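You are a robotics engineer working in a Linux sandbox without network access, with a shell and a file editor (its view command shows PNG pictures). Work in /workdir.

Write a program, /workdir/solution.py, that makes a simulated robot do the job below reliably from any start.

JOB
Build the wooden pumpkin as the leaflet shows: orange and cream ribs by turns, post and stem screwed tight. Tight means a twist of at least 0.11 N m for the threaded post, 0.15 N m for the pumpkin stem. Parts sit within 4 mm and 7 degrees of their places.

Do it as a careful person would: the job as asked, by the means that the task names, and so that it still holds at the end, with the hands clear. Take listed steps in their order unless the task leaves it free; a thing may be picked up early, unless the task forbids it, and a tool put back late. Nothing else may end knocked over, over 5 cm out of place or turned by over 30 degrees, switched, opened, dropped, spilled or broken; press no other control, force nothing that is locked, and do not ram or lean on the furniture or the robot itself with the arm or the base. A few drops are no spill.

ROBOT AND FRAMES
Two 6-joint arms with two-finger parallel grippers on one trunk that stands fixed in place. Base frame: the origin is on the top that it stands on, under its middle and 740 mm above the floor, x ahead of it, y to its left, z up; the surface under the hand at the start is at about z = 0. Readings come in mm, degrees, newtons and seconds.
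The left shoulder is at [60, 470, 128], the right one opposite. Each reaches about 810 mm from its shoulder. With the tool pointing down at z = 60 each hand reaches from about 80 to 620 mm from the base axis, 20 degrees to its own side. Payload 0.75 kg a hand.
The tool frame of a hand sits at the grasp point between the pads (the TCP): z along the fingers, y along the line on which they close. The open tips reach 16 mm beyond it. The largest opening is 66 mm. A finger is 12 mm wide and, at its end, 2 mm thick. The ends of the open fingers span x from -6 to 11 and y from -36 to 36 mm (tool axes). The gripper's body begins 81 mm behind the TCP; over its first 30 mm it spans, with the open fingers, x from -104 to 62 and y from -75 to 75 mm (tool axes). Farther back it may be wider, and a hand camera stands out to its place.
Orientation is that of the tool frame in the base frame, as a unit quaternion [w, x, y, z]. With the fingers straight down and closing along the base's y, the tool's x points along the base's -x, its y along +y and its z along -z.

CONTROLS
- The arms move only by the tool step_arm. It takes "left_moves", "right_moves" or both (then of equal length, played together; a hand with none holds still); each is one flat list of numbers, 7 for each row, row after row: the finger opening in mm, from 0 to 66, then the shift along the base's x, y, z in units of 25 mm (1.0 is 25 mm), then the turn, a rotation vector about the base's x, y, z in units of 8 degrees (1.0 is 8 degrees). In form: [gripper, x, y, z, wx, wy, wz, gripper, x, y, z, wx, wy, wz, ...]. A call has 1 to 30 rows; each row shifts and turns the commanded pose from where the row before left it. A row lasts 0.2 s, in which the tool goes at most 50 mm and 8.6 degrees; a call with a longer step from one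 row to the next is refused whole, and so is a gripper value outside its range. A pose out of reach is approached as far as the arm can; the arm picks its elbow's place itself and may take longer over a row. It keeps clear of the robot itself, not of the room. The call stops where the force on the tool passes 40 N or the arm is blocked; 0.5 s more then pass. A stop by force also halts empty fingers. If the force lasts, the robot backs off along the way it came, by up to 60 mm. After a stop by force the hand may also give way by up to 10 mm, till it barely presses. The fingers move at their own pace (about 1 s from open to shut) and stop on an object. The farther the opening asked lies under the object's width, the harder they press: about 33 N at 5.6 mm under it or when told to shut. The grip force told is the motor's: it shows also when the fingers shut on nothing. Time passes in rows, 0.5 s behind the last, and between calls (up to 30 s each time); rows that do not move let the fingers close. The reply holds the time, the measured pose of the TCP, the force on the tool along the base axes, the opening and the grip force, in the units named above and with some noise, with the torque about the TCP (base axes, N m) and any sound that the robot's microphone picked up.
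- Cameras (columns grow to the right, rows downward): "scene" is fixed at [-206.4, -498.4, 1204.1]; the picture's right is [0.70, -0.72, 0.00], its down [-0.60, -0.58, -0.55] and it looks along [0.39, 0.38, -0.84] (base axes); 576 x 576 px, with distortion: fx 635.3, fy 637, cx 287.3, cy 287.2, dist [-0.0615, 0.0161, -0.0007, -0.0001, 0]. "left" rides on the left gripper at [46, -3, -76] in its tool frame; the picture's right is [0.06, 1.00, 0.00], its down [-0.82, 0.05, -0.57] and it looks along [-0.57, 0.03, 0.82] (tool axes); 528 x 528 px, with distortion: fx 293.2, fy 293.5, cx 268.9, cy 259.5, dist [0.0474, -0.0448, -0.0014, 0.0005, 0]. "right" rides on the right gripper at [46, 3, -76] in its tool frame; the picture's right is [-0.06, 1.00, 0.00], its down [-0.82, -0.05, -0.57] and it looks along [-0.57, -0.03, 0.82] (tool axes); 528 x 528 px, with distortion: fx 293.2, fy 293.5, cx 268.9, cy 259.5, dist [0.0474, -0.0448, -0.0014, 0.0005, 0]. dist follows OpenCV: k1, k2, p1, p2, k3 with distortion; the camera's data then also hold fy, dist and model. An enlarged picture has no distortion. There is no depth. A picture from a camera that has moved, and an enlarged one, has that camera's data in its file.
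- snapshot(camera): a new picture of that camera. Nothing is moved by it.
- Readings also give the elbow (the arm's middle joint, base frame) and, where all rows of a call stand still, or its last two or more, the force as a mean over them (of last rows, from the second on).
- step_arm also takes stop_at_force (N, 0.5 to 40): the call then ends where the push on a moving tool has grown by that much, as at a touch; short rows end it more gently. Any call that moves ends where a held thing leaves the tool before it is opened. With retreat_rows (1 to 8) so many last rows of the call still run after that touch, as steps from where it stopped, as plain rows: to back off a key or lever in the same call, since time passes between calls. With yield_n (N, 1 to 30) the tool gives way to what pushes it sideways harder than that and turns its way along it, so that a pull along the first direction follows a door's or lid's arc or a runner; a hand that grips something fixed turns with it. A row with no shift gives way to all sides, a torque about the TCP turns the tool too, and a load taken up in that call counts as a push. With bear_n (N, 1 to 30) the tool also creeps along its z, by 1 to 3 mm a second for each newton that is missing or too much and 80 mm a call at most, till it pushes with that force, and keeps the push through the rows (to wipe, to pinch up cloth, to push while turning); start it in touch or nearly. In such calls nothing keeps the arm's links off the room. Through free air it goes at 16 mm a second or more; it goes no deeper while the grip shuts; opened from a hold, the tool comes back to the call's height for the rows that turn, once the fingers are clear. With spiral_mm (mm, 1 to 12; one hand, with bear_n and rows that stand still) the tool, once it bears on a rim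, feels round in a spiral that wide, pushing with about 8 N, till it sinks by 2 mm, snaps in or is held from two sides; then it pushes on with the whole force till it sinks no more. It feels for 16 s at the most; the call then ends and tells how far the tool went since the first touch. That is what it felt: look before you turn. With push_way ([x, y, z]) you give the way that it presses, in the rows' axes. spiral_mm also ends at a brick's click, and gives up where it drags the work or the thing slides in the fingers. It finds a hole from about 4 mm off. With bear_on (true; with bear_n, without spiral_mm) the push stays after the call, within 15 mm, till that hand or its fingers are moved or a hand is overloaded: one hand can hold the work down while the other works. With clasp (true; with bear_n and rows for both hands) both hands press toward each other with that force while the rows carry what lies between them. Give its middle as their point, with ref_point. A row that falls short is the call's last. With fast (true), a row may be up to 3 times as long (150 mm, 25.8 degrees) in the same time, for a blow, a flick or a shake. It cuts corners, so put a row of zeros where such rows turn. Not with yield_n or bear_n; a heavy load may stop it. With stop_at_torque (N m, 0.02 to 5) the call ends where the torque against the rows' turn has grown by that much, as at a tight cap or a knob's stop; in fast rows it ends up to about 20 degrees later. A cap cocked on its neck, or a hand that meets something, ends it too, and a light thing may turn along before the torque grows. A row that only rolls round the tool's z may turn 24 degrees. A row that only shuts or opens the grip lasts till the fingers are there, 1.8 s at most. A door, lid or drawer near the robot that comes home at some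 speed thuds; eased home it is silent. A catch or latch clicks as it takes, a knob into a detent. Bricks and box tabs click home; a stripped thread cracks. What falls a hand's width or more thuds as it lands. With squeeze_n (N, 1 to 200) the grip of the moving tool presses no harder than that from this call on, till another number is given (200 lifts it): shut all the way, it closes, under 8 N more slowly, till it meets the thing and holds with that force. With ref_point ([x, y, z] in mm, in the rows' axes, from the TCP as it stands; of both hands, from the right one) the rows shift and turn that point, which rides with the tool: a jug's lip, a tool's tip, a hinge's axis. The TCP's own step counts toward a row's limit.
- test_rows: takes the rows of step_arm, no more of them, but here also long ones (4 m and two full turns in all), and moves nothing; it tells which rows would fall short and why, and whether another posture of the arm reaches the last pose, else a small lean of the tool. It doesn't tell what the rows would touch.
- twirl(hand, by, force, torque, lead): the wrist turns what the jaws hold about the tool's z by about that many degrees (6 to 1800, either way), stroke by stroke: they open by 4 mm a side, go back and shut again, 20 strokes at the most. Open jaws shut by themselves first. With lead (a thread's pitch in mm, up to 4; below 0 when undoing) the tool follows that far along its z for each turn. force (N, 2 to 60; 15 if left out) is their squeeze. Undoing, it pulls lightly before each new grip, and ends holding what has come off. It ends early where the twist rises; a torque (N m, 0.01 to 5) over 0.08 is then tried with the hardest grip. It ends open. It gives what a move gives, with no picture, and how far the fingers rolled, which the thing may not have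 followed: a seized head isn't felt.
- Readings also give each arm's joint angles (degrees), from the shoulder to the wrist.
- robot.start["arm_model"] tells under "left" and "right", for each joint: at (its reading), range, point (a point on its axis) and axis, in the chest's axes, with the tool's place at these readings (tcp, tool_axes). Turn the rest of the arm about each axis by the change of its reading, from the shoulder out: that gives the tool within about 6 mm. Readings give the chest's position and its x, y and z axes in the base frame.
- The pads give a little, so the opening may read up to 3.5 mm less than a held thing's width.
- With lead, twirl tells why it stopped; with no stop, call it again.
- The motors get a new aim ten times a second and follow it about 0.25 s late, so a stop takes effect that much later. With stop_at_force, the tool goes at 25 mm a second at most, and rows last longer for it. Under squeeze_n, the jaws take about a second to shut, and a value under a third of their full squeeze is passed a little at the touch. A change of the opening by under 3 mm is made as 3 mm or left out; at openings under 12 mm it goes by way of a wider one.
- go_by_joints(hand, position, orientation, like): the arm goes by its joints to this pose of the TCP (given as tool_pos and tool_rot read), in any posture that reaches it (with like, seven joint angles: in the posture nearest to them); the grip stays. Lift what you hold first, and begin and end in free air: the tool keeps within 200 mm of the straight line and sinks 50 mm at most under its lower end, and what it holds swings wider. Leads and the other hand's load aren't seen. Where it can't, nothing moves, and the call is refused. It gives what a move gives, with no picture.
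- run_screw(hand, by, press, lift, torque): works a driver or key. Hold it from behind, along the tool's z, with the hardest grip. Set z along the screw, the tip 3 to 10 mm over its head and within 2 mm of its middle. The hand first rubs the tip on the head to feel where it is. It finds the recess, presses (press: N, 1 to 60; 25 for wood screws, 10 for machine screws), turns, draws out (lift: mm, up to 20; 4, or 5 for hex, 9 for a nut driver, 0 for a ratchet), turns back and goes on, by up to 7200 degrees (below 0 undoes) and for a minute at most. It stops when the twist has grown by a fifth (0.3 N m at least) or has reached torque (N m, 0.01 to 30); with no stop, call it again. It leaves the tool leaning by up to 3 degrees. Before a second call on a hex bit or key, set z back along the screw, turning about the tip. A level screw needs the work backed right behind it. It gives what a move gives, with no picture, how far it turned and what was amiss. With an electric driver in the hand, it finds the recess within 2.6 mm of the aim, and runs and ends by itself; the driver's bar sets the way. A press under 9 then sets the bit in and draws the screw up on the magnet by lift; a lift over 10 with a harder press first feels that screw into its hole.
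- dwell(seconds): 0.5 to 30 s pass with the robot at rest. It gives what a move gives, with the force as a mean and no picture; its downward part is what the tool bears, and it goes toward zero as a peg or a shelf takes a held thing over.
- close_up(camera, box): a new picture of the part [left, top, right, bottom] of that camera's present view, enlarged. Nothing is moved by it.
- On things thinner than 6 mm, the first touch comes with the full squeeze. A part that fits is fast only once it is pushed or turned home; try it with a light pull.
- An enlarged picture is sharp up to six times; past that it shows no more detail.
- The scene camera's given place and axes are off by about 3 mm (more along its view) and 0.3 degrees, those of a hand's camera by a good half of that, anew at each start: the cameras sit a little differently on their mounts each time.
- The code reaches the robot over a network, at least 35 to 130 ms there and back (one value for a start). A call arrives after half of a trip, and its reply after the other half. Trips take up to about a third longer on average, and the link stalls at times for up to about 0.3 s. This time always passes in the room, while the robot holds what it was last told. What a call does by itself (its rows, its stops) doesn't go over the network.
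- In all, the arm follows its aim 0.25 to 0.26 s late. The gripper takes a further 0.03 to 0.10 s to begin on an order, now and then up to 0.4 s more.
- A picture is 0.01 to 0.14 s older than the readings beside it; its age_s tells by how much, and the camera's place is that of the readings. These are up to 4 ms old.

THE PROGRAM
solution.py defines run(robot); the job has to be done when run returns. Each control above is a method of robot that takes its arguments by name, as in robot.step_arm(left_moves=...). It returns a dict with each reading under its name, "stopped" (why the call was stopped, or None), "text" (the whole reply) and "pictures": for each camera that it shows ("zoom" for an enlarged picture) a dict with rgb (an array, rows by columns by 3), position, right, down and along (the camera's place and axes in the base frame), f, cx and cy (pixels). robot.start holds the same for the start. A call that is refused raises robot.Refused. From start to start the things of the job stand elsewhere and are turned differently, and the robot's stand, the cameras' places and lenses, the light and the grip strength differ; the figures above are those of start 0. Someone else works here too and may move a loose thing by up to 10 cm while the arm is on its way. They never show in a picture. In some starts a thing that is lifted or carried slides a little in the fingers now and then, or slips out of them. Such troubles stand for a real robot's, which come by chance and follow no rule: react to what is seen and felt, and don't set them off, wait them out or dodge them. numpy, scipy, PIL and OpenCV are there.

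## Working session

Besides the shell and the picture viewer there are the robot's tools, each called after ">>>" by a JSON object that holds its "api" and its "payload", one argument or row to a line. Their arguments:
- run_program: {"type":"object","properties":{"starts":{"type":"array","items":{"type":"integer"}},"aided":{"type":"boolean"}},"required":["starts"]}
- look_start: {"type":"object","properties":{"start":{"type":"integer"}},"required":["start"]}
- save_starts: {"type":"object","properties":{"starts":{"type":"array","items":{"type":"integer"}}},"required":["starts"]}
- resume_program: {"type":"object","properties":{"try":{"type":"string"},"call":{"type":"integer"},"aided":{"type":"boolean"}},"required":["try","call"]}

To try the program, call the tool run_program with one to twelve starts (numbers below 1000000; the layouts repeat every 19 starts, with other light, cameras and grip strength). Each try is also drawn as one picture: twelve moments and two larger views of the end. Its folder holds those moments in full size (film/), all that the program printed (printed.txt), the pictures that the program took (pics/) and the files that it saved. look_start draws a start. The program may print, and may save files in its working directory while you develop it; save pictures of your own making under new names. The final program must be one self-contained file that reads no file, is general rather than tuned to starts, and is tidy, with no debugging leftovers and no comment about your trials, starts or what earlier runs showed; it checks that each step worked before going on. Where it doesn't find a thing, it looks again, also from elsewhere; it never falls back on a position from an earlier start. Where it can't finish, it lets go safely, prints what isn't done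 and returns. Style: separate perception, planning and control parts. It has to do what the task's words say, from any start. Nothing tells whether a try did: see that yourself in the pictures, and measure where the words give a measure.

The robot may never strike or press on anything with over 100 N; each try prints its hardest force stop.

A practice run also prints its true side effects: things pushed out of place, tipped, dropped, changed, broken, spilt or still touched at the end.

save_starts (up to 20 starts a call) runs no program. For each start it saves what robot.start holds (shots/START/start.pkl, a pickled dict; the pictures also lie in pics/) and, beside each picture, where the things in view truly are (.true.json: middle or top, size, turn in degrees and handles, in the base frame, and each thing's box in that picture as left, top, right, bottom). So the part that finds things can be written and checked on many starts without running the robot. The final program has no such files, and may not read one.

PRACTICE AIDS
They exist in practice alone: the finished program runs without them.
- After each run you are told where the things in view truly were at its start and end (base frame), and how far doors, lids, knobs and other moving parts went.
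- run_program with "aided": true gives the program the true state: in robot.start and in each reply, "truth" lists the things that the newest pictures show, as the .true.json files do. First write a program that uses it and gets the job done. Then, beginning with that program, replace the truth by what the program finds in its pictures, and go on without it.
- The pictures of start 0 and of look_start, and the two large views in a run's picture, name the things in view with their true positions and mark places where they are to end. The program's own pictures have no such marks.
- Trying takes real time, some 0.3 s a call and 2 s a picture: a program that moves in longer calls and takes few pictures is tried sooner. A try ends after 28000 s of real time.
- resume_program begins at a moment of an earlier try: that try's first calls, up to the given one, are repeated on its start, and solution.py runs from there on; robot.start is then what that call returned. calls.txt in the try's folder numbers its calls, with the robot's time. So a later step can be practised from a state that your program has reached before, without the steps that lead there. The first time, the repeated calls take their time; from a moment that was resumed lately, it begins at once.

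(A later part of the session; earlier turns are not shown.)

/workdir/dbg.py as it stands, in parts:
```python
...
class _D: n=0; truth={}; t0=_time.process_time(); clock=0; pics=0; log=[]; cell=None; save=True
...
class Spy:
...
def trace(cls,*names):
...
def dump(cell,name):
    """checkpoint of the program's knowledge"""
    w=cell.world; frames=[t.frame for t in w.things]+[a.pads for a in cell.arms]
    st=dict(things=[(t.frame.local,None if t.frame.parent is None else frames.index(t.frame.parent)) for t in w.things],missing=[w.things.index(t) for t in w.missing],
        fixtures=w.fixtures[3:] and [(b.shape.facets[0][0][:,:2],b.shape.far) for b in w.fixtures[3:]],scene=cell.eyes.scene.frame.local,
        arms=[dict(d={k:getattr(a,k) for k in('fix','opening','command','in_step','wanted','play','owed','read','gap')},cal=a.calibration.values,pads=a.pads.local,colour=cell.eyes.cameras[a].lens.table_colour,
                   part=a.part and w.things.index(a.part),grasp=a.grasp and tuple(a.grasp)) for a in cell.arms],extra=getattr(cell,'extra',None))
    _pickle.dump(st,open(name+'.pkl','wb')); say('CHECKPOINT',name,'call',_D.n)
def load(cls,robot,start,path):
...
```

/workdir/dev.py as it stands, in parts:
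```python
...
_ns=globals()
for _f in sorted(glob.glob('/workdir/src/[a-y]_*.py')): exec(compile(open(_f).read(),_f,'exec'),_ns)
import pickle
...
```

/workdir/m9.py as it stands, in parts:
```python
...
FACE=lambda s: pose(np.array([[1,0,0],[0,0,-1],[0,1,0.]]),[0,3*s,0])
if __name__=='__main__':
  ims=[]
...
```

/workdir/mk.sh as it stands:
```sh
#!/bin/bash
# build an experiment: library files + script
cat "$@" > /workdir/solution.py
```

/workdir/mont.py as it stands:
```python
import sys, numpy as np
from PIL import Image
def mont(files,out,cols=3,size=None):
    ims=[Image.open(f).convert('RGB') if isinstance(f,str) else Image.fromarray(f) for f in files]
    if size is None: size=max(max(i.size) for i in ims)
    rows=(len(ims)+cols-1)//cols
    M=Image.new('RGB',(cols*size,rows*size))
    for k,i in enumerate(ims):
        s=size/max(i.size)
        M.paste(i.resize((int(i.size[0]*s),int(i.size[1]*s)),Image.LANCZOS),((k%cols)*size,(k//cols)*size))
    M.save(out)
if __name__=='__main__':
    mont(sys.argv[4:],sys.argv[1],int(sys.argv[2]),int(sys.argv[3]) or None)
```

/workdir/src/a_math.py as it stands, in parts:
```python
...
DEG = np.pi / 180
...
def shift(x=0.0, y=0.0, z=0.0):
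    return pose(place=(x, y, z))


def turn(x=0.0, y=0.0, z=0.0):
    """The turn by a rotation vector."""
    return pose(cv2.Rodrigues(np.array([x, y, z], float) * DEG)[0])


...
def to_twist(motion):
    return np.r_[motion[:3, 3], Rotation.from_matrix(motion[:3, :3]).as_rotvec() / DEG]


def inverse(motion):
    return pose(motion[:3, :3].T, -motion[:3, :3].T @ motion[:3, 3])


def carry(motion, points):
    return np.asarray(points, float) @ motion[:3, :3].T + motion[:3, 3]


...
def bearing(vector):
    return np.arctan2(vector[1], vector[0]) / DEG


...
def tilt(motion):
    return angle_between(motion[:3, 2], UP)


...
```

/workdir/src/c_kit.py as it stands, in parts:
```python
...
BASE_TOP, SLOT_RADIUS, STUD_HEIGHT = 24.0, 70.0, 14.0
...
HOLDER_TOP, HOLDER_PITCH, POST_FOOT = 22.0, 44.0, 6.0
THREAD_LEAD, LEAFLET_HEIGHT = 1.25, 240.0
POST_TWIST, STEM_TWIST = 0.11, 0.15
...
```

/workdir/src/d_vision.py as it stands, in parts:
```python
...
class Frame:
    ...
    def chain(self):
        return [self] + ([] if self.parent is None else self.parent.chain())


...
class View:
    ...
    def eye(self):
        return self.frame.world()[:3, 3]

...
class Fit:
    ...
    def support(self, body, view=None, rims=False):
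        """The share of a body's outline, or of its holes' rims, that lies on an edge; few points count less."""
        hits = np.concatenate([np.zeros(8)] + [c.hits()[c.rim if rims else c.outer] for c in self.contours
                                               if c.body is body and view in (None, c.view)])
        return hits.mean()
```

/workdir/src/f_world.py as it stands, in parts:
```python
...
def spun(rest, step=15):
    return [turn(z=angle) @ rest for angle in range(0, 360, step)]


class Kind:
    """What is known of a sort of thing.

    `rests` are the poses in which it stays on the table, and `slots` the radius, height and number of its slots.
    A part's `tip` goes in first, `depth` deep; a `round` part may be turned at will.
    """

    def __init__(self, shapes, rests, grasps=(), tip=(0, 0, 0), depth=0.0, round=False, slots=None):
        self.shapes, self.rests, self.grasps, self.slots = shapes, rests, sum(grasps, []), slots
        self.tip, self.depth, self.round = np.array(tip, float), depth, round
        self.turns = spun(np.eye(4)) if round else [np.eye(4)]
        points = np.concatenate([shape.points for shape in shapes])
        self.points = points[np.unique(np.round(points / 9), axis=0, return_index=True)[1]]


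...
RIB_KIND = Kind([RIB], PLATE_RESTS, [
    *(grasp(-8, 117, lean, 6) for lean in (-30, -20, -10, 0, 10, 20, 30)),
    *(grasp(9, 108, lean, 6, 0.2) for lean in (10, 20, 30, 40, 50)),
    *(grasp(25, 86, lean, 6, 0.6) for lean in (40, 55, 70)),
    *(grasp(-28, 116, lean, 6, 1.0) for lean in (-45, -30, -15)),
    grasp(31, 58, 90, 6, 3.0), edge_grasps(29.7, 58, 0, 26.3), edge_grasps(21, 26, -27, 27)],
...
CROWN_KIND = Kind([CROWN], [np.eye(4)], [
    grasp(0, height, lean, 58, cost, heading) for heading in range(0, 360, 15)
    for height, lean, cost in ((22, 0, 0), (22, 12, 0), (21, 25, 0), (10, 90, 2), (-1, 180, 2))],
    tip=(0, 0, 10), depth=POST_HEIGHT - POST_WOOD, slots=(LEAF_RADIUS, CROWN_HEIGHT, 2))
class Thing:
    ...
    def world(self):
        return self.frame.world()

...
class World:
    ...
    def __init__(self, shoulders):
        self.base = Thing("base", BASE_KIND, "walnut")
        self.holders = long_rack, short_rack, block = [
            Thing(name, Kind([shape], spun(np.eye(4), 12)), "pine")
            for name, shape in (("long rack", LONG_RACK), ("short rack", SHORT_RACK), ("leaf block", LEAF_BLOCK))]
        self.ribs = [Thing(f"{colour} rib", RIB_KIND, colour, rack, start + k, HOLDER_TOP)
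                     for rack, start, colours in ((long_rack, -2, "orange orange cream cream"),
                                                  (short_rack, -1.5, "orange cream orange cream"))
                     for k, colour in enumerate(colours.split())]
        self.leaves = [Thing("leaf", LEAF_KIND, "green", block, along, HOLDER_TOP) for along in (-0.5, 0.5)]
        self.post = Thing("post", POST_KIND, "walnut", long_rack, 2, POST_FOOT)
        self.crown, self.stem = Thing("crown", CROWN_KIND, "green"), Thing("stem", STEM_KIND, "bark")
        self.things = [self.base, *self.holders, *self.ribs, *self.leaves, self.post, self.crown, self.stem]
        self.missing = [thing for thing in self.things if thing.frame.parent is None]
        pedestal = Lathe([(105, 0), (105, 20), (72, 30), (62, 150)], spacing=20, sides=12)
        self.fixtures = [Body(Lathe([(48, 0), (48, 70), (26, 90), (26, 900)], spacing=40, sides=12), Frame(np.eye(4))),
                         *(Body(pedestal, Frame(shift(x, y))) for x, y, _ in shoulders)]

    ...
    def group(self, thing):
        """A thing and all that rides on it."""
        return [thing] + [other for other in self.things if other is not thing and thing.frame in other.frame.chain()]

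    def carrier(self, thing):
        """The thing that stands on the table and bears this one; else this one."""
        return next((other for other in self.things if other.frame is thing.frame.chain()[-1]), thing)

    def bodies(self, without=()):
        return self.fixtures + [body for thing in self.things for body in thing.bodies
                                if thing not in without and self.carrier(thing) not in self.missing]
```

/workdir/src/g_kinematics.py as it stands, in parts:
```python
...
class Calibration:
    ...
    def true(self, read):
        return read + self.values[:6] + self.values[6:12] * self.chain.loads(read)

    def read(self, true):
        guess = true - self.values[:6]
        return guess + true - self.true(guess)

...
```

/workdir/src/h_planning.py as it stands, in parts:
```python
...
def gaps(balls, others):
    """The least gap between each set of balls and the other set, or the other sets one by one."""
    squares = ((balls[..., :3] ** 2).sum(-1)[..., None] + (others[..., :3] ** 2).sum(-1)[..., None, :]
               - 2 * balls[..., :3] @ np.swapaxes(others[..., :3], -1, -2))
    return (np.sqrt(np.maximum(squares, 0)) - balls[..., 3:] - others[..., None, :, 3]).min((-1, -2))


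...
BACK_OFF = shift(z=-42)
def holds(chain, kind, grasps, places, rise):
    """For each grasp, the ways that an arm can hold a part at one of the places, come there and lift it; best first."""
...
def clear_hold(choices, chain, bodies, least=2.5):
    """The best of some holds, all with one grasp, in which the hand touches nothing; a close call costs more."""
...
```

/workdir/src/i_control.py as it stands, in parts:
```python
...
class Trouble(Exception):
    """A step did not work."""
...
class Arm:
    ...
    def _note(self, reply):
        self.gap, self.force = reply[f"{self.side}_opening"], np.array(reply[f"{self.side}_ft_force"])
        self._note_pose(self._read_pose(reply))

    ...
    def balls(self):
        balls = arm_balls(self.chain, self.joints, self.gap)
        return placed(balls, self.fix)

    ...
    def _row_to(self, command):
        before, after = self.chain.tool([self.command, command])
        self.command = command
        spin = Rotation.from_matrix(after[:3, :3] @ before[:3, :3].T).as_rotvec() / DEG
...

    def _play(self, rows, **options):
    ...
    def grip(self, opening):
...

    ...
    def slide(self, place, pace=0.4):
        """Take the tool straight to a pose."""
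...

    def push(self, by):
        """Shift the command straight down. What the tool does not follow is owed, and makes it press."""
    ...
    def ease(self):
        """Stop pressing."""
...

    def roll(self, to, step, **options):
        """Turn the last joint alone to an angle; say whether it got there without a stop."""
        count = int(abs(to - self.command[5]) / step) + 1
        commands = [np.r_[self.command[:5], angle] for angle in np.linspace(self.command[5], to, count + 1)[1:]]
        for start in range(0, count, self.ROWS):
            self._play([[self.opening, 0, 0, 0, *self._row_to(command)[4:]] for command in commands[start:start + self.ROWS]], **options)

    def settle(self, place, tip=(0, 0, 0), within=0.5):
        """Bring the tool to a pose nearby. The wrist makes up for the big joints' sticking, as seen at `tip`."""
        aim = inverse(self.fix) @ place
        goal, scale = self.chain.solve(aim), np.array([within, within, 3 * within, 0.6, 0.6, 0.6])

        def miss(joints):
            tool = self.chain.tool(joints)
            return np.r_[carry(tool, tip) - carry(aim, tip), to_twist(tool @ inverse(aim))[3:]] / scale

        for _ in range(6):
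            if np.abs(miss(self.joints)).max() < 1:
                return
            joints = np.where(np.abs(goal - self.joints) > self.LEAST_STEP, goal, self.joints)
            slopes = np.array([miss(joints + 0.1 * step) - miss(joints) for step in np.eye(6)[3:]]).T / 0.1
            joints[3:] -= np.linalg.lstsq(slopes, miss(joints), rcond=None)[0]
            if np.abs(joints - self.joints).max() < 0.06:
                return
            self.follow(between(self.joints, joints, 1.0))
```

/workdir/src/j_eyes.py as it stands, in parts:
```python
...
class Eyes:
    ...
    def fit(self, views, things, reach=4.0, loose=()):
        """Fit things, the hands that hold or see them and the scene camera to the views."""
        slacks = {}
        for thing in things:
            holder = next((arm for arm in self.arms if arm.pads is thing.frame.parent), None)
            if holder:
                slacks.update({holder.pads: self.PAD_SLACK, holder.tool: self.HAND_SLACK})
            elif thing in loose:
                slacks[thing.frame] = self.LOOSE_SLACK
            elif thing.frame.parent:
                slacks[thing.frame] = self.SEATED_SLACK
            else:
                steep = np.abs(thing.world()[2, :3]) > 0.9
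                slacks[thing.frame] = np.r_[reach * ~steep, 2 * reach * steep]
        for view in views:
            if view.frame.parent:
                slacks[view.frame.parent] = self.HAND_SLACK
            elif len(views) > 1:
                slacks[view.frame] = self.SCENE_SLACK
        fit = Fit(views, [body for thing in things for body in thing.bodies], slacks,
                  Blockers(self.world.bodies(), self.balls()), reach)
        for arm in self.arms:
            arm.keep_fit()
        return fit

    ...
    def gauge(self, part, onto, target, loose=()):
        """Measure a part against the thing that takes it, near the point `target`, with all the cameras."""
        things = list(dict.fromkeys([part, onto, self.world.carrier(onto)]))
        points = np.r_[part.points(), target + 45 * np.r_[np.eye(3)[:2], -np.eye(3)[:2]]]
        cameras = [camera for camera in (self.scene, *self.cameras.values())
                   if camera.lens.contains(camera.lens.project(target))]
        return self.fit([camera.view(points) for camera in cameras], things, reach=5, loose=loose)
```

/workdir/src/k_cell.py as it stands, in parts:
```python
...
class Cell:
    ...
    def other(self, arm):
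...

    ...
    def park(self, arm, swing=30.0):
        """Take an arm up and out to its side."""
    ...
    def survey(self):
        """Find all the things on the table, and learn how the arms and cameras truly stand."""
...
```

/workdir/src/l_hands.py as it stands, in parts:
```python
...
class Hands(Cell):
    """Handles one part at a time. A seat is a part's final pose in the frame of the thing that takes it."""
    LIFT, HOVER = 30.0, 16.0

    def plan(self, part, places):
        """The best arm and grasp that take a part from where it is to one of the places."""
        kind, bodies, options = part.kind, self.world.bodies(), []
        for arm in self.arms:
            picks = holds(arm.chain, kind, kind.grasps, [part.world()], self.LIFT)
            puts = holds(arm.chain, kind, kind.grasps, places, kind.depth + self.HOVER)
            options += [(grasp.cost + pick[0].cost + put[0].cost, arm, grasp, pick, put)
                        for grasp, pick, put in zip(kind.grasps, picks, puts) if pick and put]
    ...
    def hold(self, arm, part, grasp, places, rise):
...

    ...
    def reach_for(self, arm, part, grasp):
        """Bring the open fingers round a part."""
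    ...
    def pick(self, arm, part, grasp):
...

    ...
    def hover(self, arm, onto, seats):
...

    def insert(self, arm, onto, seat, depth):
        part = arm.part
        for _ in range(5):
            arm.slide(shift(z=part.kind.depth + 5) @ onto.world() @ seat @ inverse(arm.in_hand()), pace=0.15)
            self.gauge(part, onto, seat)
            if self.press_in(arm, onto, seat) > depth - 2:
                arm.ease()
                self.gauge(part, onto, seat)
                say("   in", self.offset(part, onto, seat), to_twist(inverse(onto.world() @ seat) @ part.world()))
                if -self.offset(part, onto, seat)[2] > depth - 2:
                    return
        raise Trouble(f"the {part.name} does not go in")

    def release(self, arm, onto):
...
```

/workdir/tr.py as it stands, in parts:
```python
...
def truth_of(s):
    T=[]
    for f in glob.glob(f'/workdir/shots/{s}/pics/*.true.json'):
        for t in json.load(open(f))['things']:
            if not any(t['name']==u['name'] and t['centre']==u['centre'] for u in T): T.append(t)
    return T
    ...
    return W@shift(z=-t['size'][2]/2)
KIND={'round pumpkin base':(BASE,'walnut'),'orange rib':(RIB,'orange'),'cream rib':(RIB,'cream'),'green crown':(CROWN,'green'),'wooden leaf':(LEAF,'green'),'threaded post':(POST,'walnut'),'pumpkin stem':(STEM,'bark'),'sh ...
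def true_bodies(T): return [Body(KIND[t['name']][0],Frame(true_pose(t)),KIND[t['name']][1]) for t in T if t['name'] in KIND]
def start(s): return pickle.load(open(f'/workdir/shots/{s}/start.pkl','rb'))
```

```bash
cd /workdir; python3 - <<'E'
s=open('src/i_control.py').read()
a=s.index('    def roll(')
b=s.index('    def settle(')
s=s[:a]+'''    def roll(self, to, step=20.0):
        """Turn the last joint alone to an angle. Gives the torque that it then bears, friction included."""
        count = int(abs(to - self.command[5]) / step) + 1
        commands = [np.r_[self.command[:5], angle] for angle in np.linspace(self.command[5], to, count + 1)[1:]]
        reply = self._play([[self.opening, 0, 0, 0, *self._row_to(command)[4:]] for command in commands])
        return -self.chain.tool(self.read)[:3, 2] @ reply[f"{self.side}_ft_torque"]

'''+s[b:]
open('src/i_control.py','w').write(s)

s=open('src/f_world.py').read()
s=s.replace('''    A part's `tip` goes in first, `depth` deep; a `round` part may be turned at will.
''','''    A part's `tip` goes in first, `depth` deep. A `round` part may be turned at will; it is screwed down the last bit.
''')
s=s.replace('''        self.turns = spun(np.eye(4)) if round else [np.eye(4)]
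''','''        self.turns = spun(np.eye(4)) if round else [np.eye(4)]
        self.entry = depth - round * THREAD_TRAVEL
''')
open('src/f_world.py','w').write(s)
s=open('src/c_kit.py').read()
s=s.replace("THREAD_LEAD, LEAFLET_HEIGHT = 1.25, 240.0","THREAD_TRAVEL, LEAFLET_HEIGHT = 5.5, 240.0")
open('src/c_kit.py','w').write(s)

s=open('src/j_eyes.py').read()
s=s.replace('''                slacks[thing.frame] = self.LOOSE_SLACK
            elif thing.frame.parent:
                slacks[thing.frame] = self.SEATED_SLACK
''','''                slacks[thing.frame] = self.LOOSE_SLACK * spin
            elif thing.frame.parent:
                slacks[thing.frame] = self.SEATED_SLACK * spin
''')
s=s.replace('''            if holder:
                slacks.update''','''            spin = np.array([1, 1, 1, 1, 1, not thing.kind.round])
            if holder:
                slacks.update''')
s=s.replace("things = list(dict.fromkeys([part, onto, self.world.carrier(onto)]))","things = list(dict.fromkeys([part, *self.world.group(self.world.carrier(onto))]))")
open('src/j_eyes.py','w').write(s)

s=open('src/l_hands.py').read()
s=s.replace('''    def insert(self, arm, onto, seat, depth):
        part = arm.part
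''','''    def insert(self, arm, onto, seat):
        part, depth = arm.part, arm.part.kind.entry
''')
s=s.rstrip()+'''

    def screw_down(self, arm, part, onto, seat, twist):
        """Turn a part stroke by stroke, with the hand upright over it. Gives the twist that it has borne."""
        grasp, free, best = part.kind.grasps[0], [], 0.0
        self.reach_for(arm, part, grasp)
        arm.grip(grasp.width + 16)
        for stroke in range(16):
            arm.roll(-self.STROKE if best == 0 else -40)
            self.gauge(part, onto, seat, loose=[part])
            say("   at", to_twist(inverse(onto.world() @ seat) @ part.world()))
            tool = part.world() @ grasp.place
            arm.settle(tool @ turn(z=bearing((inverse(tool) @ arm.tool.world())[:3, 0])), within=0.7)
            arm.grip(0.0)
            if best == 0:
                arm.push(3.0)
                while best == 0 and arm.command[5] < self.STROKE - 10:
                    free.append(arm.roll(arm.command[5] + 20, step=8))
                    if len(free) > 4 and free[-1] > np.median(free) + 0.07:
                        best = free[-1] - np.median(free)
                say("   free", np.array(free[-16:]))
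            else:
                twists = np.array([arm.roll(arm.command[5] + 5, step=3) for _ in range(8)]) - np.median(free)
                say("   twists", twists)
                best = max(best, np.minimum(twists[1:], twists[:-1]).max())
            arm.ease()
            arm.grip(grasp.width + 16)
            if best > twist + 0.04 and stroke and self.again:
                break
            self.again = best > 0
        arm.slide(arm.tool.world() @ BACK_OFF)
        return best


'''
s=s.replace("    LIFT, HOVER = 30.0, 16.0\n","    LIFT, HOVER, STROKE = 30.0, 16.0, 160.0\n    again = False\n")
open('src/l_hands.py','w').write(s)
E
cat > src/m_job.py <<'E'
# =====================================================================================
# The job
# =====================================================================================

SLOTS = [turn(z=45 * slot) @ shift(SLOT_RADIUS) for slot in range(8)]


class Job(Hands):
    def mount(self, part, onto, seats):
        plan = self.plan(part, [onto.world() @ seat for seat in seats])
        if plan.arm is None:
            raise Trouble(f"no hand can take the {part.name} to its place")
        self.pick(plan.arm, part, plan.grasp)
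        seat = self.hover(plan.arm, onto, seats)
        self.insert(plan.arm, onto, seat)
        self.release(plan.arm, onto)
        fit = self.gauge(part, onto, seat, loose=[part])
        say("   MOUNTED", part.name, fit.support(part.body), to_twist(inverse(onto.world() @ seat) @ part.world()))
        return seat

    def tighten(self, part, onto, seat, twist):
        costs = {arm: min((hold.cost for hold in holds(arm.chain, part.kind, part.kind.grasps[:1], [part.world()], 0)[0]),
                          default=np.inf) for arm in self.arms}
        arm = min(costs, key=costs.get)
        if gaps(self.other(arm).balls(), np.array([[*carry(part.world(), (0, 0, 230)), 130]])) < 0:
            self.park(self.other(arm))
        say("   TWIST", self.screw_down(arm, part, onto, seat, twist))
        part.frame.local = seat

    def share_slots(self):
        """Give each rib the slot that is easiest to reach, the colours by turns."""
        ribs, base = self.world.ribs, self.world.base.world()
        costs = np.minimum([[self.plan(rib, [base @ seat]).cost for seat in SLOTS] for rib in ribs], 100)
        orange = np.array([rib.material == "orange" for rib in ribs])
        options = [costs + 1000 * (orange[:, None] != (np.arange(8) % 2 == parity)) for parity in (0, 1)]
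        best = min(options, key=lambda option: option[linear_sum_assignment(option)].sum())
        say(best[linear_sum_assignment(best)])
        return dict(zip(ribs, linear_sum_assignment(best)[1]))


E
cat > p1.py <<'E'
import sys,time; exec(''.join(open(f).read() for f in sorted(__import__('glob').glob('src/[a-y]_*.py'))))
import pickle,glob,json
np.set_printoptions(precision=2,suppress=True,linewidth=200)
def say(*a): print(*a)
class R: pass
def offline(s):
    r=R(); r.start=pickle.load(open(f'shots/{s}/start.pkl','rb')); c=Job(r); w=c.world
    T=[t for f in glob.glob(f'shots/{s}/pics/*.true.json') for t in json.load(open(f))['things']]
    names={'round pumpkin base':w.base,'long rib rack':w.holders[0],'short rib rack':w.holders[1],'leaf block':w.holders[2],'green crown':w.crown,'pumpkin stem':w.stem}
    for t in T:
        if t['name'] in names:
            W=shift(*t['centre'])@turn(z=t['yaw']); n=t['name']
            names[n].frame.local=W@shift(z=5) if 'base' in n else W@turn(z=-90)@shift(z=-11) if 'rack' in n or 'block' in n else W@shift(z=-t['size'][2]/2)
            if names[n] in w.missing: w.missing.remove(names[n])
    return c
if __name__=='__main__':
  for s in map(int,sys.argv[1:]):
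    c=offline(s); w=c.world; t0=time.time(); out=[]
    print('start',s,w.base.world()[:2,3],'missing',[t.name for t in w.missing])
    def do(part,onto,seats):
        if w.carrier(part) in w.missing: out.append(part.name+':?')
        else:
            p=c.plan(part,[onto.world()@x for x in seats]); out.append(f"{part.name}:{p.arm and p.arm.side[0]}{p.cost:.1f}/{p.grasp and 180-tilt(p.grasp.place) or 0:.0f}")
        part.frame.parent,part.frame.local=onto.frame,seats[0]
        if part in w.missing: w.missing.remove(part)
        if part.kind.round: out.append(str([round(float(min((h.cost for h in holds(a.chain,part.kind,part.kind.grasps[:1],[shift(z=5)@part.world()],0)[0]),default=np.inf)),1) for a in c.arms]))
    do(w.post,w.base,[np.eye(4)])
    sl=c.share_slots()
    for r in sorted(w.ribs,key=lambda r:r.material!='orange'): do(r,w.base,[SLOTS[sl[r]]])
    do(w.crown,w.post,[turn(z=45*sl[r])@shift(z=116) for r in w.ribs if r.material=='orange'])
    do(w.stem,w.post,[shift(z=137)])
    for k,l in enumerate(w.leaves): do(l,w.crown,[turn(z=180*k)@shift(21,0,21)])
    print(' '.join(out).replace('orange rib','o').replace('cream rib','c'),f'{time.time()-t0:.0f}s')
E
(python3 p1.py 0 1 2 3 4 5 6 7 8 9 > v/p1a.txt &  python3 p1.py 10 11 12 13 14 15 16 17 18 > v/p1b.txt; wait); cat v/p1a.txt v/p1b.txt | grep -v '^\['
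```

```text
start 0 [248.  -5.] missing ['leaf block']
post:l1.0/10 [1.4, 1.3] o:l0.6/10 o:l1.9/20 o:r0.7/10 o:r1.7/20 c:l1.3/0 c:l0.9/10 c:r0.7/10 c:r1.8/20 crown:l4.4/0 stem:r1.8/30 [1.4, 1.3] leaf:? leaf:? 1s
start 1 [252. -18.] missing ['leaf block']
post:l0.9/20 [1.4, 1.1] o:l1.9/20 o:l0.7/20 o:r1.2/0 o:r0.6/10 c:l0.5/10 c:l1.9/10 c:r0.7/0 c:r1.5/20 crown:l7.2/0 stem:r1.0/10 [inf, 1.1] leaf:? leaf:? 0s
start 2 [260. -64.] missing ['leaf block']
post:l1.2/20 [inf, 0.5] o:l2.8/0 o:l0.5/10 o:r0.7/10 o:r0.5/0 c:l1.1/10 c:l4.8/30 c:r1.3/10 c:r1.0/0 crown:r6.2/0 stem:r0.5/0 [inf, 0.5] leaf:? leaf:? 1s
start 3 [241. -21.] missing ['leaf block']
post:l1.0/20 [1.8, 1.3] o:l0.9/10 o:l2.2/10 o:r1.7/20 o:r0.4/10 c:l2.3/20 c:l1.0/10 c:r0.9/10 c:r1.0/10 crown:l4.8/0 stem:r1.5/10 [inf, 1.3] leaf:? leaf:? 1s
start 4 [226. -47.] missing ['leaf block']
post:l1.5/20 [2.5, 1.5] o:l3.8/20 o:l0.8/20 o:r0.8/10 o:r2.9/10 c:l0.8/10 c:l2.7/10 c:r0.4/10 c:r2.2/10 crown:Noneinf/0 stem:r1.2/20 [inf, 1.5] leaf:? leaf:? 0s
start 5 [212. -77.] missing ['leaf block']
post:l2.2/30 [inf, 1.5] o:l0.9/20 o:l4.6/30 o:r0.6/10 o:r3.3/10 c:l6.9/30 c:l1.9/20 c:r1.1/10 c:r2.4/20 crown:Noneinf/0 stem:r1.3/20 [inf, 1.5] leaf:? leaf:? 0s
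start 6 [229. -83.] missing ['short rack']
post:l1.9/20 [inf, 1.0] o:l1.0/20 o:l3.7/30 o:? o:? c:l5.3/30 c:l1.8/20 c:? c:? crown:Noneinf/0 stem:r2.0/30 [inf, 1.0] leaf:r2.1/0 leaf:r1.1/10 0s
start 7 [259. -73.] missing ['long rack']
post:? [inf, 0.5] o:? o:? o:r1.0/0 o:r1.2/10 c:? c:? c:r0.7/10 c:r0.5/0 crown:Noneinf/0 stem:r1.6/30 [inf, 0.5] leaf:r0.3/0 leaf:r1.7/20 0s
start 8 [234. -21.] missing ['long rack']
post:? [2.0, 1.5] o:? o:? o:r1.8/0 o:r1.8/20 c:? c:? c:r1.0/10 c:r1.2/10 crown:l4.9/0 stem:r1.4/10 [2.2, 1.5] leaf:r0.6/10 leaf:r2.1/20 1s
start 9 [243. -28.] missing ['short rack']
post:l1.3/20 [1.8, 1.2] o:l0.6/10 o:l2.3/10 o:? o:? c:l2.3/20 c:l2.2/10 c:? c:? crown:l4.9/0 stem:r1.1/10 [inf, 1.2] leaf:r1.9/0 leaf:r1.5/10 1s
start 10 [249. -43.] missing ['short rack']
post:l1.2/20 [2.2, 0.9] o:l1.6/0 o:l2.0/10 o:? o:? c:l3.1/20 c:l2.8/10 c:? c:? crown:Noneinf/0 stem:r0.9/10 [inf, 0.9] leaf:r1.6/0 leaf:r1.2/10 0s
start 11 [252.  -4.] missing ['short rack']
post:l0.9/20 [1.3, 1.2] o:l0.8/10 o:l1.0/10 o:? o:? c:l1.6/20 c:l2.3/10 c:? c:? crown:l4.2/0 stem:r1.3/10 [1.3, 1.2] leaf:r2.3/10 leaf:r1.7/10 1s
start 12 [236. -41.] missing ['leaf block']
post:l1.5/20 [2.1, 1.3] o:l0.7/10 o:l3.0/10 o:r1.5/10 o:r0.7/0 c:l1.5/0 c:l2.2/0 c:r0.4/10 c:r1.5/20 crown:Noneinf/0 stem:r1.1/10 [inf, 1.3] leaf:? leaf:? 0s
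start 13 [215. -22.] missing ['leaf block']
post:l1.5/20 [2.6, 2.1] o:l2.5/30 o:l1.2/20 o:r1.4/20 o:r0.9/10 c:l0.9/10 c:l2.9/20 c:r2.8/10 c:r0.5/10 crown:l5.5/0 stem:r1.4/20 [2.6, 2.1] leaf:? leaf:? 0s
start 14 [191. -55.] missing ['leaf block']
post:l2.0/30 [inf, 2.6] o:Noneinf/0 o:l1.4/20 o:r2.7/0 o:r0.8/10 c:l1.1/20 c:l4.7/30 c:Noneinf/0 c:r0.6/10 crown:Noneinf/0 stem:r1.4/30 [inf, 2.6] leaf:? leaf:? 0s
start 15 [262. -48.] missing []
post:l1.1/20 [inf, 0.6] o:l5.2/20 o:l1.5/0 o:r1.3/0 o:r1.3/10 c:l2.2/10 c:l0.4/10 c:r0.6/0 c:r0.6/0 crown:Noneinf/0 stem:r0.8/10 [inf, 0.6] leaf:r0.9/10 leaf:r1.6/20 0s
start 16 [278. -58.] missing ['long rack']
post:? [inf, 0.3] o:? o:? o:r1.3/0 o:r0.7/10 c:? c:? c:r0.2/0 c:r0.7/0 crown:Noneinf/0 stem:r0.5/0 [inf, 0.3] leaf:r0.2/0 leaf:r1.3/20 0s
start 17 [258.  -1.] missing ['long rack']
post:? [1.1, 1.1] o:? o:? o:r1.7/10 o:r2.0/10 c:? c:? c:r1.3/10 c:r0.6/0 crown:l4.1/0 stem:r1.0/10 [1.1, 1.1] leaf:r1.1/0 leaf:r2.3/20 0s
start 18 [188.  44.] missing ['leaf block']
post:l1.4/20 [2.8, inf] o:l3.9/30 o:l0.9/20 o:r1.6/20 o:r3.6/30 c:l3.4/20 c:l0.9/10 c:r1.5/20 c:r5.2/30 crown:l6.8/0 stem:r2.2/30 [2.8, inf] leaf:? leaf:? 0s
```

```bash
cd /workdir; python3 - <<'E'
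s=open('src/f_world.py').read()
s=s.replace('''    grasp(0, height, lean, 58, cost, heading) for heading in range(0, 360, 15)
    for height, lean, cost in ((22, 0, 0), (22, 12, 0), (21, 25, 0), (10, 90, 2), (-1, 180, 2))],''','''    grasp(8 * np.sin(lean * DEG), 13 + 8 * np.cos(lean * DEG), lean, 58, 0, heading)
    for heading in np.arange(0, 360, 11.25) for lean in (0, 15, 30, 45, 90, 180)],''')
open('src/f_world.py','w').write(s)
E
python3 p1.py 1 2 4 5 6 7 10 12 14 15 16 18 | grep -o 'start.*\|crown:[^ ]*' | paste - -
cat > p2.py <<'E'
from p1 import *
for s in (14,5,18):
  c=offline(s); w=c.world; w.post.frame.parent,w.post.frame.local=w.base.frame,np.eye(4)
  for k,seat in enumerate(SLOTS):
    P=w.base.world()@seat; out=[]
    for a in c.arms:
        hs=holds(a.chain,RIB_KIND,RIB_KIND.grasps,[P],32); cl=[clear_hold(h,a.chain,w.bodies()) for h in hs]
        b=min((h for h in cl if h),key=lambda h:h.cost+h.grasp.cost,default=None)
        out.append(f"{a.side} kin {sum(map(bool,hs))} clear {sum(map(bool,cl))} "+(f"{b.cost+b.grasp.cost:.1f} {180-tilt(b.grasp.place):.0f} {b.joints[0].round()}" if b else ''))
    print(s,k,P[:2,3].round(),*out)
E
python3 p2.py
```

```text
start 1 [252. -18.] missing ['leaf block']	crown:l3.9/30
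start 2 [260. -64.] missing ['leaf block']	crown:l4.5/30
start 4 [226. -47.] missing ['leaf block']	crown:l3.9/15
start 5 [212. -77.] missing ['leaf block']	crown:l5.2/30
start 6 [229. -83.] missing ['short rack']	crown:l4.5/15
start 7 [259. -73.] missing ['long rack']	crown:l4.5/30
start 10 [249. -43.] missing ['short rack']	crown:l4.1/30
start 12 [236. -41.] missing ['leaf block']	crown:l3.7/15
start 14 [191. -55.] missing ['leaf block']	crown:l4.6/30
start 15 [262. -48.] missing []	crown:l3.8/15
start 16 [278. -58.] missing ['long rack']	crown:l3.9/15
start 18 [188.  44.] missing ['leaf block']	crown:l3.7/30
14 0 [ 221. -118.] left kin 0 clear 0  right kin 32 clear 31 0.6 10 [ 62.   4. 102.   9.  68. -56.]
14 1 [257. -79.] left kin 4 clear 1 12.4 90 [ -50.   45.   90. -113.   69.  140.] right kin 31 clear 26 0.5 10 [60. 18. 84. 10. 81. 78.]
14 2 [254. -25.] left kin 26 clear 26 1.1 20 [-62.  38.  52. -20.  91. -87.] right kin 14 clear 11 0.8 10 [64. 31. 62.  6. 95. 39.]
14 3 [215.  11.] left kin 26 clear 24 1.3 20 [-65.  16.  90. -16.  61.  51.] right kin 7 clear 7 2.5 0 [72. 29. 65. -0. 86.  2.]
14 4 [161.   8.] left kin 4 clear 1 11.8 90 [-51.  43.  96. -79.  99. 140.] right kin 10 clear 10 2.7 20 [ 72.  16.  88.  15.  62. -49.]
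14 5 [125. -31.] left kin 4 clear 1 15.2 90 [ -69.   29.  129. -137.   74.  165.] right kin 10 clear 10 2.2 30 [67. 17. 88. 31. 77. 80.]
14 6 [128. -85.] left kin 6 clear 6 3.5 30 [-72.  39.  53. -30.  85. -95.] right kin 13 clear 10 2.3 30 [69. 22. 81. 21. 99. 43.]
14 7 [ 167. -121.] left kin 6 clear 6 4.2 30 [-72.  29.  70. -21.  58.  45.] right kin 14 clear 12 2.7 10 [73. 11. 93.  0. 86.  3.]
5 0 [ 207. -147.] left kin 6 clear 6 4.2 30 [-72.  34.  63. -13.  56.  26.] right kin 35 clear 34 0.6 20 [ 61.  -8. 118.  10.  52. -30.]
5 1 [ 258. -130.] left kin 0 clear 0  right kin 32 clear 30 0.5 10 [ 56.   7.  98.  10.  72. -78.]
5 2 [282. -82.] left kin 4 clear 1 13.1 90 [ -52.   41.  100. -131.   62.  151.] right kin 30 clear 27 0.3 10 [57. 21. 78.  9. 85. 60.]
5 3 [265. -31.] left kin 26 clear 24 0.9 20 [-62.  36.  55. -20.  85.  79.] right kin 18 clear 14 0.6 10 [64. 32. 61.  4. 97. 23.]
5 4 [217.  -7.] left kin 28 clear 26 1.8 20 [-68.  17.  89. -10.  57.  30.] right kin 18 clear 18 1.8 20 [ 69.  13.  92.   7.  56. -20.]
5 5 [166. -24.] left kin 3 clear 1 12.1 90 [-53.  39. 104. -93.  88. 144.] right kin 12 clear 12 1.9 20 [ 68.  14.  91.  19.  67. -69.]
5 6 [142. -72.] left kin 0 clear 0  right kin 12 clear 12 1.5 30 [64. 17. 89. 28. 87. 63.]
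5 7 [ 159. -123.] left kin 6 clear 6 3.4 30 [ -71.   45.   43.  -28.   82. -110.] right kin 16 clear 12 1.7 20 [68. 15. 89.  9. 94. 27.]
18 0 [169. -23.] left kin 10 clear 10 3.0 20 [-73.  18.  85. -12.  61.  38.] right kin 4 clear 1 11.9 90 [  50.   46.   88.   72.  107. -137.]
18 1 [222. -17.] left kin 14 clear 11 2.2 10 [-71.  41.  45.  -2. 104. -10.] right kin 26 clear 24 1.1 20 [ 63.  17.  88.  18.  65. -63.]
18 2 [255.  25.] left kin 16 clear 12 0.8 10 [-64.  31.  63.  -7.  93. -48.] right kin 23 clear 20 1.0 20 [62. 41. 47. 20. 96. 80.]
18 3 [249.  78.] left kin 28 clear 26 0.7 10 [-61.  16.  86. -10.  78. -88.] right kin 6 clear 3 3.3 10 [74. 44. 39. -7. 90. 45.]
18 4 [207. 111.] left kin 28 clear 27 0.7 20 [-61.  -0. 109. -17.  57.  52.] right kin 0 clear 0 
18 5 [154. 105.] left kin 13 clear 10 3.1 20 [-73.  20.  82.  -4.  98. -12.] right kin 6 clear 6 4.0 30 [ 71.  28.  72.  25.  61. -56.]
18 6 [121.  63.] left kin 13 clear 10 2.4 30 [-69.  23.  79. -24.  96. -52.] right kin 6 clear 6 3.4 30 [72. 38. 55. 30. 89. 87.]
18 7 [127.  10.] left kin 10 clear 10 2.5 30 [-68.  18.  88. -31.  73. -88.] right kin 3 clear 1 13.7 90 [  63.   30.  128.  122.   78. -161.]
```

```bash
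cd /workdir; cat > p2.py <<'E'
from p1 import *
s=14
c=offline(s); w=c.world; w.post.frame.parent,w.post.frame.local=w.base.frame,np.eye(4)
a=c.arms[0]
def ok(P,rise):
    return ''.join('.' if not h else 'k' if not clear_hold(h,a.chain,w.bodies()) else 'X' for h in holds(a.chain,RIB_KIND,RIB_KIND.grasps,[P],rise))
for r in w.ribs[:4]: print(ok(r.world(),30),r.world()[:2,3].round(),round(bearing(r.world()[:,0])))
for k in (2,3,6,7): print(ok(w.base.world()@SLOTS[k],32),k)
print(np.array([[c.plan(rib,[w.base.world()@seat]).cost for seat in SLOTS] for rib in w.ribs]))
E
python3 p2.py
```

```text
XXXXXXXXXXXXXXXXXXXXXXXXXXXXkk..XXXXk.kk..k... [413. 412.] 149
XXXXXXXXXXXXXXXXXXXXXXXXXXXXXX..XXXXk.kkkkk..k [391. 375.] 149
.X.X.X.X.XXXXXXXXXXXXX......kk...X.X..kkkkk..k [368. 337.] 149
.X.X.X.X.X.X.X.X.X.X.X...........X.X..kXkkk..k [345. 299.] 149
....XXXXXXXXXXXXXXXXXXXXXXXXXX................ 2
......XXXXXXXXXXXXXXXXXXXXXXXX......kk........ 3
XX............................XXXX............ 6
XX............................XXXX............ 7
[[  inf   inf  1.21  1.42   inf   inf  4.02  5.13]
 [  inf   inf  1.17  1.38   inf   inf  3.95  5.06]
 [  inf   inf  1.15  1.35   inf   inf  3.91  5.02]
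 [  inf 15.53  1.14  1.34   inf   inf  3.9   5.01]
 [ 0.63  0.85  1.9   3.84   inf   inf   inf  2.73]
 [ 0.61  0.84  1.89  4.     inf   inf   inf  2.72]
 [ 0.6   0.82  1.87  4.6    inf   inf   inf  2.71]
 [ 0.59  0.81  1.86  5.81   inf   inf   inf  2.7 ]]
```

```bash
cd /workdir; cat > x7.py <<'E'
trace(Hands,'pick','hover','release','reach_for')
def run(robot):
    c=Job(Spy(robot)); w=c.world
    try:
        _D.save=False; c.survey(); _D.save=True; dump(c,'survey')
        seat=c.mount(w.post,w.base,[np.eye(4)]); c.tighten(w.post,w.base,np.eye(4),POST_TWIST); dump(c,'post')
        sl=c.share_slots(); c.extra=[sl[r] for r in w.ribs]
        for k,r in enumerate(sorted(w.ribs,key=lambda r:r.material!='orange')): c.mount(r,w.base,[SLOTS[sl[r]]]); dump(c,f'rib{k}')
        c.mount(w.crown,w.post,[turn(z=45*sl[r])@shift(z=116) for r in w.ribs if r.material=='orange']); dump(c,'crown')
        c.mount(w.stem,w.post,[shift(z=137)]); dump(c,'stem'); c.again=False; c.tighten(w.stem,w.post,shift(z=137),STEM_TWIST); dump(c,'tight')
        for k,l in enumerate(w.leaves): c.mount(l,w.crown,[turn(z=180*k)@shift(21,0,21)])
        for a in c.arms: c.park(a)
    except Exception: print(_tb.format_exc())
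    print(' '*1500)
E
./mk.sh src/[a-y]_*.py dbg.py x7.py
```

```text
(no output)
```

>>> {"api": "run_program", "payload": {
  "starts": [1],
  "aided": true
}}

```text
start 1: the program ran to its end; ended at 214 s after 128 calls; force stops 0; side effects: none; picture: runs/023_start1/film.png
truly, at the start (base frame, mm): round pumpkin base middle [252.0, -18.0, 19.0], turned -87.0 degrees; orange rib middle [427.0, 394.0, 78.0], turned 163.0 degrees; cream rib middle [402.0, 310.0, 78.0], turned 163.0 degrees; orange rib middle [415.0, 352.0, 78.0], turned 163.0 degrees; cream rib middle [450.0, -313.0, 78.0], turned 143.0 degrees; orange rib middle [477.0, -278.0, 78.0], turned 143.0 degrees; cream rib middle [389.0, 268.0, 78.0], turned 163.0 degrees; orange rib middle [423.0, -348.0, 78.0], turned 143.0 degrees; cream rib middle [397.0, -383.0, 78.0], turned 143.0 degrees; green crown middle [158.0, 149.0, 11.0], turned -96.0 degrees; wooden leaf middle [149.0, -188.0, 43.0], turned -178.0 degrees; wooden leaf middle [151.0, -232.0, 43.0], turned -178.0 degrees; threaded post middle [370.0, 228.0, 81.0], turned 73.0 degrees; pumpkin stem middle [327.0, -186.0, 22.0], turned 73.0 degrees; short rib rack middle [432.0, -327.0, 11.0], turned -127.0 degrees; long rib rack middle [396.0, 312.0, 11.0], turned -107.0 degrees
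truly, at the end (base frame, mm): round pumpkin base middle [252.0, -18.0, 19.0], turned -87.0 degrees; orange rib middle [427.0, 394.0, 78.0], turned 163.0 degrees; cream rib middle [402.0, 310.0, 78.0], turned 163.0 degrees; orange rib middle [415.0, 352.0, 78.0], turned 163.0 degrees; cream rib middle [450.0, -313.0, 78.0], turned 143.0 degrees; orange rib middle [477.0, -278.0, 78.0], turned 143.0 degrees; cream rib middle [389.0, 268.0, 78.0], turned 163.0 degrees; orange rib middle [423.0, -348.0, 78.0], turned 143.0 degrees; cream rib middle [397.0, -383.0, 78.0], turned 143.0 degrees; green crown middle [158.0, 149.0, 11.0], turned -96.0 degrees; wooden leaf middle [149.0, -188.0, 43.0], turned -178.0 degrees; wooden leaf middle [151.0, -232.0, 43.0], turned -178.0 degrees; threaded post middle [252.0, -18.0, 104.0], turned 152.0 degrees; pumpkin stem middle [327.0, -186.0, 22.0], turned 73.0 degrees; leaf block middle [173.0, -210.0, 11.0], turned -88.0 degrees; long rib rack middle [396.0, 312.0, 11.0], turned -107.0 degrees
it f0128_41 base:0.85 post:0.21 | base[-1.2  0.2 -0.  -0.  -0.   0.2] right[-0.1 -0.2 -1.  -0.2 -0.1  0. ]
[128   214s cpu  23] TROUBLE in reach_for : the post is not where it was
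Traceback (most recent call last):
  File "solution.py", line 1870, in run
    seat=c.mount(w.post,w.base,[np.eye(4)]); c.tighten(w.post,w.base,np.eye(4),POST_TWIST); dump(c,'post')
                                             ~~~~~~~~~^^^^^^^^^^^^^^^^^^^^^^^^^^^^^^^^^^^^
  File "solution.py", line 1772, in tighten
    say("   TWIST", self.screw_down(arm, part, onto, seat, twist))
                    ~~~~~~~~~~~~~~~^^^^^^^^^^^^^^^^^^^^^^^^^^^^^^
  File "solution.py", line 1717, in screw_down
    self.reach_for(arm, part, grasp)
    ~~~~~~~~~~~~~~^^^^^^^^^^^^^^^^^^
  File "solution.py", line 1833, in g
    try: return f(s,*a,**k)
                ~^^^^^^^^^^
  File "solution.py", line 1620, in reach_for
    raise Trouble(f"the {part.name} is not where it was")
<run_path>.Trouble: the post is not where it was
```

```bash
cd /workdir; sed -n '/CHECKPOINT survey/,$p' $(ls -d runs/* | tail -1)/printed.txt | grep -v ' fit f\|pushed\|aimed\|offset\|reach_for\|hover\|release' | cut -c1-200
```

```text
[ 44   107s cpu  20] CHECKPOINT survey call 44
[ 44   107s cpu  20] pick left post
[117   194s cpu  22]    in [ 0.16  0.13 -8.49] [ 0.19  0.08  5.51 -0.19 -0.05 -0.59]
[122   198s cpu  23]    MOUNTED post 0.8430851063829787 [-0.03  0.05  5.45 -0.24  0.19 -0.59]
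Traceback (most recent call last):
  File "solution.py", line 1870, in run
    seat=c.mount(w.post,w.base,[np.eye(4)]); c.tighten(w.post,w.base,np.eye(4),POST_TWIST); dump(c,'post')
                                             ~~~~~~~~~^^^^^^^^^^^^^^^^^^^^^^^^^^^^^^^^^^^^
  File "solution.py", line 1772, in tighten
    say("   TWIST", self.screw_down(arm, part, onto, seat, twist))
                    ~~~~~~~~~~~~~~~^^^^^^^^^^^^^^^^^^^^^^^^^^^^^^
  File "solution.py", line 1717, in screw_down
  File "solution.py", line 1833, in g
    try: return f(s,*a,**k)
                ~^^^^^^^^^^
<run_path>.Trouble: the post is not where it was

                                                                                                                                                                                                        
```

```bash
cd /workdir; sed -n '/CHECKPOINT survey/,$p' runs/023_start1/printed.txt | grep 'pushed\|aimed\|offset' | cut -c1-120 | head -50; cd runs/023_start1; python3 ../../mont.py ../../v/a.png 2 528 f012[5-8]*.jpg
```

```text
[ 59   140s cpu  22]    offset [-1.26  1.37 14.79] [ 0.61  0.17 -0.49] doubt 0.1 pads [-0.15  0.87  0.15 -0.74  0.17 -0.
[ 69   148s cpu  22]    aimed [-3.22 -0.77  1.38]
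[ 75   154s cpu  22]    aimed [2.77 1.44 5.98]
[ 81   160s cpu  22]    aimed [-0.07 -0.72  4.9 ]
[ 82   161s cpu  22]    pushed [-0.13 -1.24  3.4 ] over 0.5 [  9.2 -15.6   1.6] 18.2
[ 88   167s cpu  22]    aimed [-0.63 -1.43  6.19]
[ 89   168s cpu  22]    pushed [-0.03 -2.15  6.5 ] over 2.3 [ 1.3 -3.4 -1.4] 18.2
[ 90   169s cpu  22]    aimed [0.07 0.4  6.49]
[ 91   170s cpu  22]    pushed [ 0.76 -0.39  6.51] over 2.0 [ 2.6 -2.7 -2.1] 18.2
[ 92   171s cpu  22]    pushed [ 0.77 -0.63  6.71] over 4.2 [ 2.8 -4.  -1.7] 18.2
[ 93   172s cpu  22]    pushed [ 1.68 -2.19  4.93] over 4.4 [  7.7 -12.1   2.8] 18.2
[100   179s cpu  22]    aimed [2.66 1.6  3.87]
[106   185s cpu  22]    aimed [-1.15 -0.12  0.38]
[107   186s cpu  22]    pushed [-1.34  0.28 -1.22] over 0.4 [  9.  -16.2   1.7] 18.2
[108   187s cpu  22]    pushed [-1.56  0.89 -3.13] over 0.5 [  9.  -16.4   2. ] 18.2
[109   188s cpu  22]    pushed [-2.04  1.08 -6.93] over 0.7 [ 10.  -15.7   2. ] 18.2
[110   189s cpu  22]    pushed [ 0.11 -0.29 -7.91] over 3.7 [  6.4 -10.    0.9] 18.2
[111   191s cpu  22]    pushed [ 0.14 -0.9  -7.91] over 7.7 [  7.3 -12.8   5.3] 18.2
[112   192s cpu  22]    pushed [ 0.44 -1.35 -7.99] over 11.6 [  6.1 -10.7   7.7] 18.2
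[113   193s cpu  22]    pushed [ 0.84 -2.39 -8.17] over 15.4 [ 6.2 -8.4  9.7] 18.2
```

View /workdir/v/a.png

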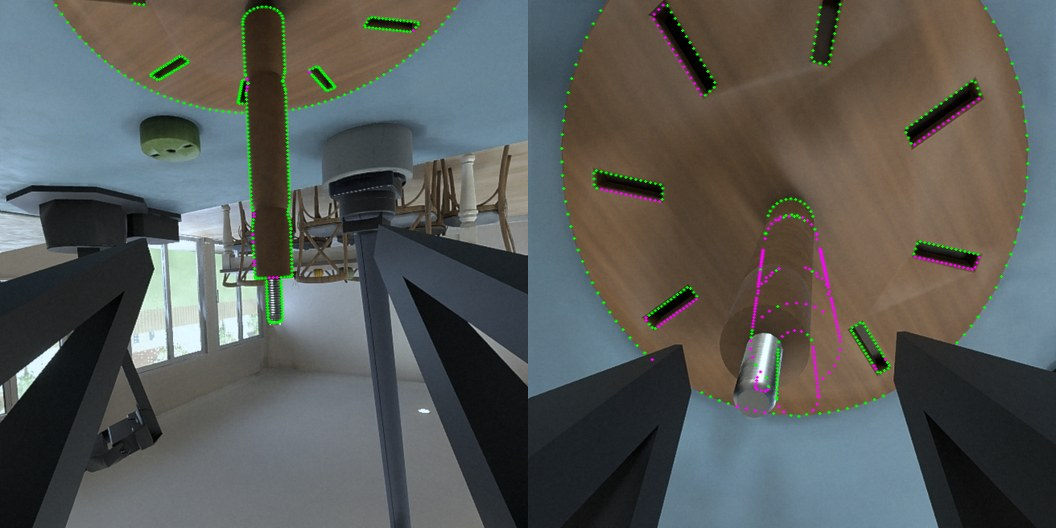

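```bash
cd /workdir; cat > x5.py <<'E'
def run(robot):
    spy=Spy(robot); cell=Hands(spy); a=cell.arms[1]; L=[]
    def gbj(q):
        T=a.chain.tool(q); x,y,z,w=Rotation.from_matrix(T[:3,:3]).as_quat()
        a._note(spy.go_by_joints(hand='right',position=T[:3,3].tolist(),orientation=[w,x,y,z],like=[q[0],q[1],0,*q[2:]])); a.command=q
    cmd=np.array([60,25,55,12,85,30.])
    for j in(5,4,3):
        gbj(cmd-2*np.eye(6)[j]); gbj(cmd)
        for k in range(70):
            r=a._play([a._row_to(a.command+0.1*np.eye(6)[j])]); L.append((j,a.command,a.read,a.chain.tool(a.command),r))
    _pickle.dump(L,open('L.pkl','wb'))
E
./mk.sh src/[a-y]_*.py dbg.py x5.py; cat plot.py | head -30
```

```text
import numpy as np,cv2
def plot(series,w=520,h=330,title=''):
    im=np.full((h,w,3),255,np.uint8); P=np.concatenate([np.c_[x,y] for x,y in series]); lo,hi=P.min(0),P.max(0); hi=np.maximum(hi,lo+1e-6)
    f=lambda x,y:np.c_[40+(np.array(x)-lo[0])/(hi[0]-lo[0])*(w-50),h-25-(np.array(y)-lo[1])/(hi[1]-lo[1])*(h-45)].round().astype(np.int32)
    for (x,y),c in zip(series,[(200,0,0),(0,140,0),(0,0,220),(200,120,0),(120,0,160),(0,150,150)]*5):
        p=f(x,y); cv2.polylines(im,[p],False,c,1,cv2.LINE_AA)
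        for q in p: cv2.circle(im,tuple(q),2,c,-1)
    cv2.putText(im,f'{title} x {lo[0]:.2f}..{hi[0]:.2f} y {lo[1]:.2f}..{hi[1]:.2f}',(5,14),0,0.45,(0,0,0),1,cv2.LINE_AA); return im
```

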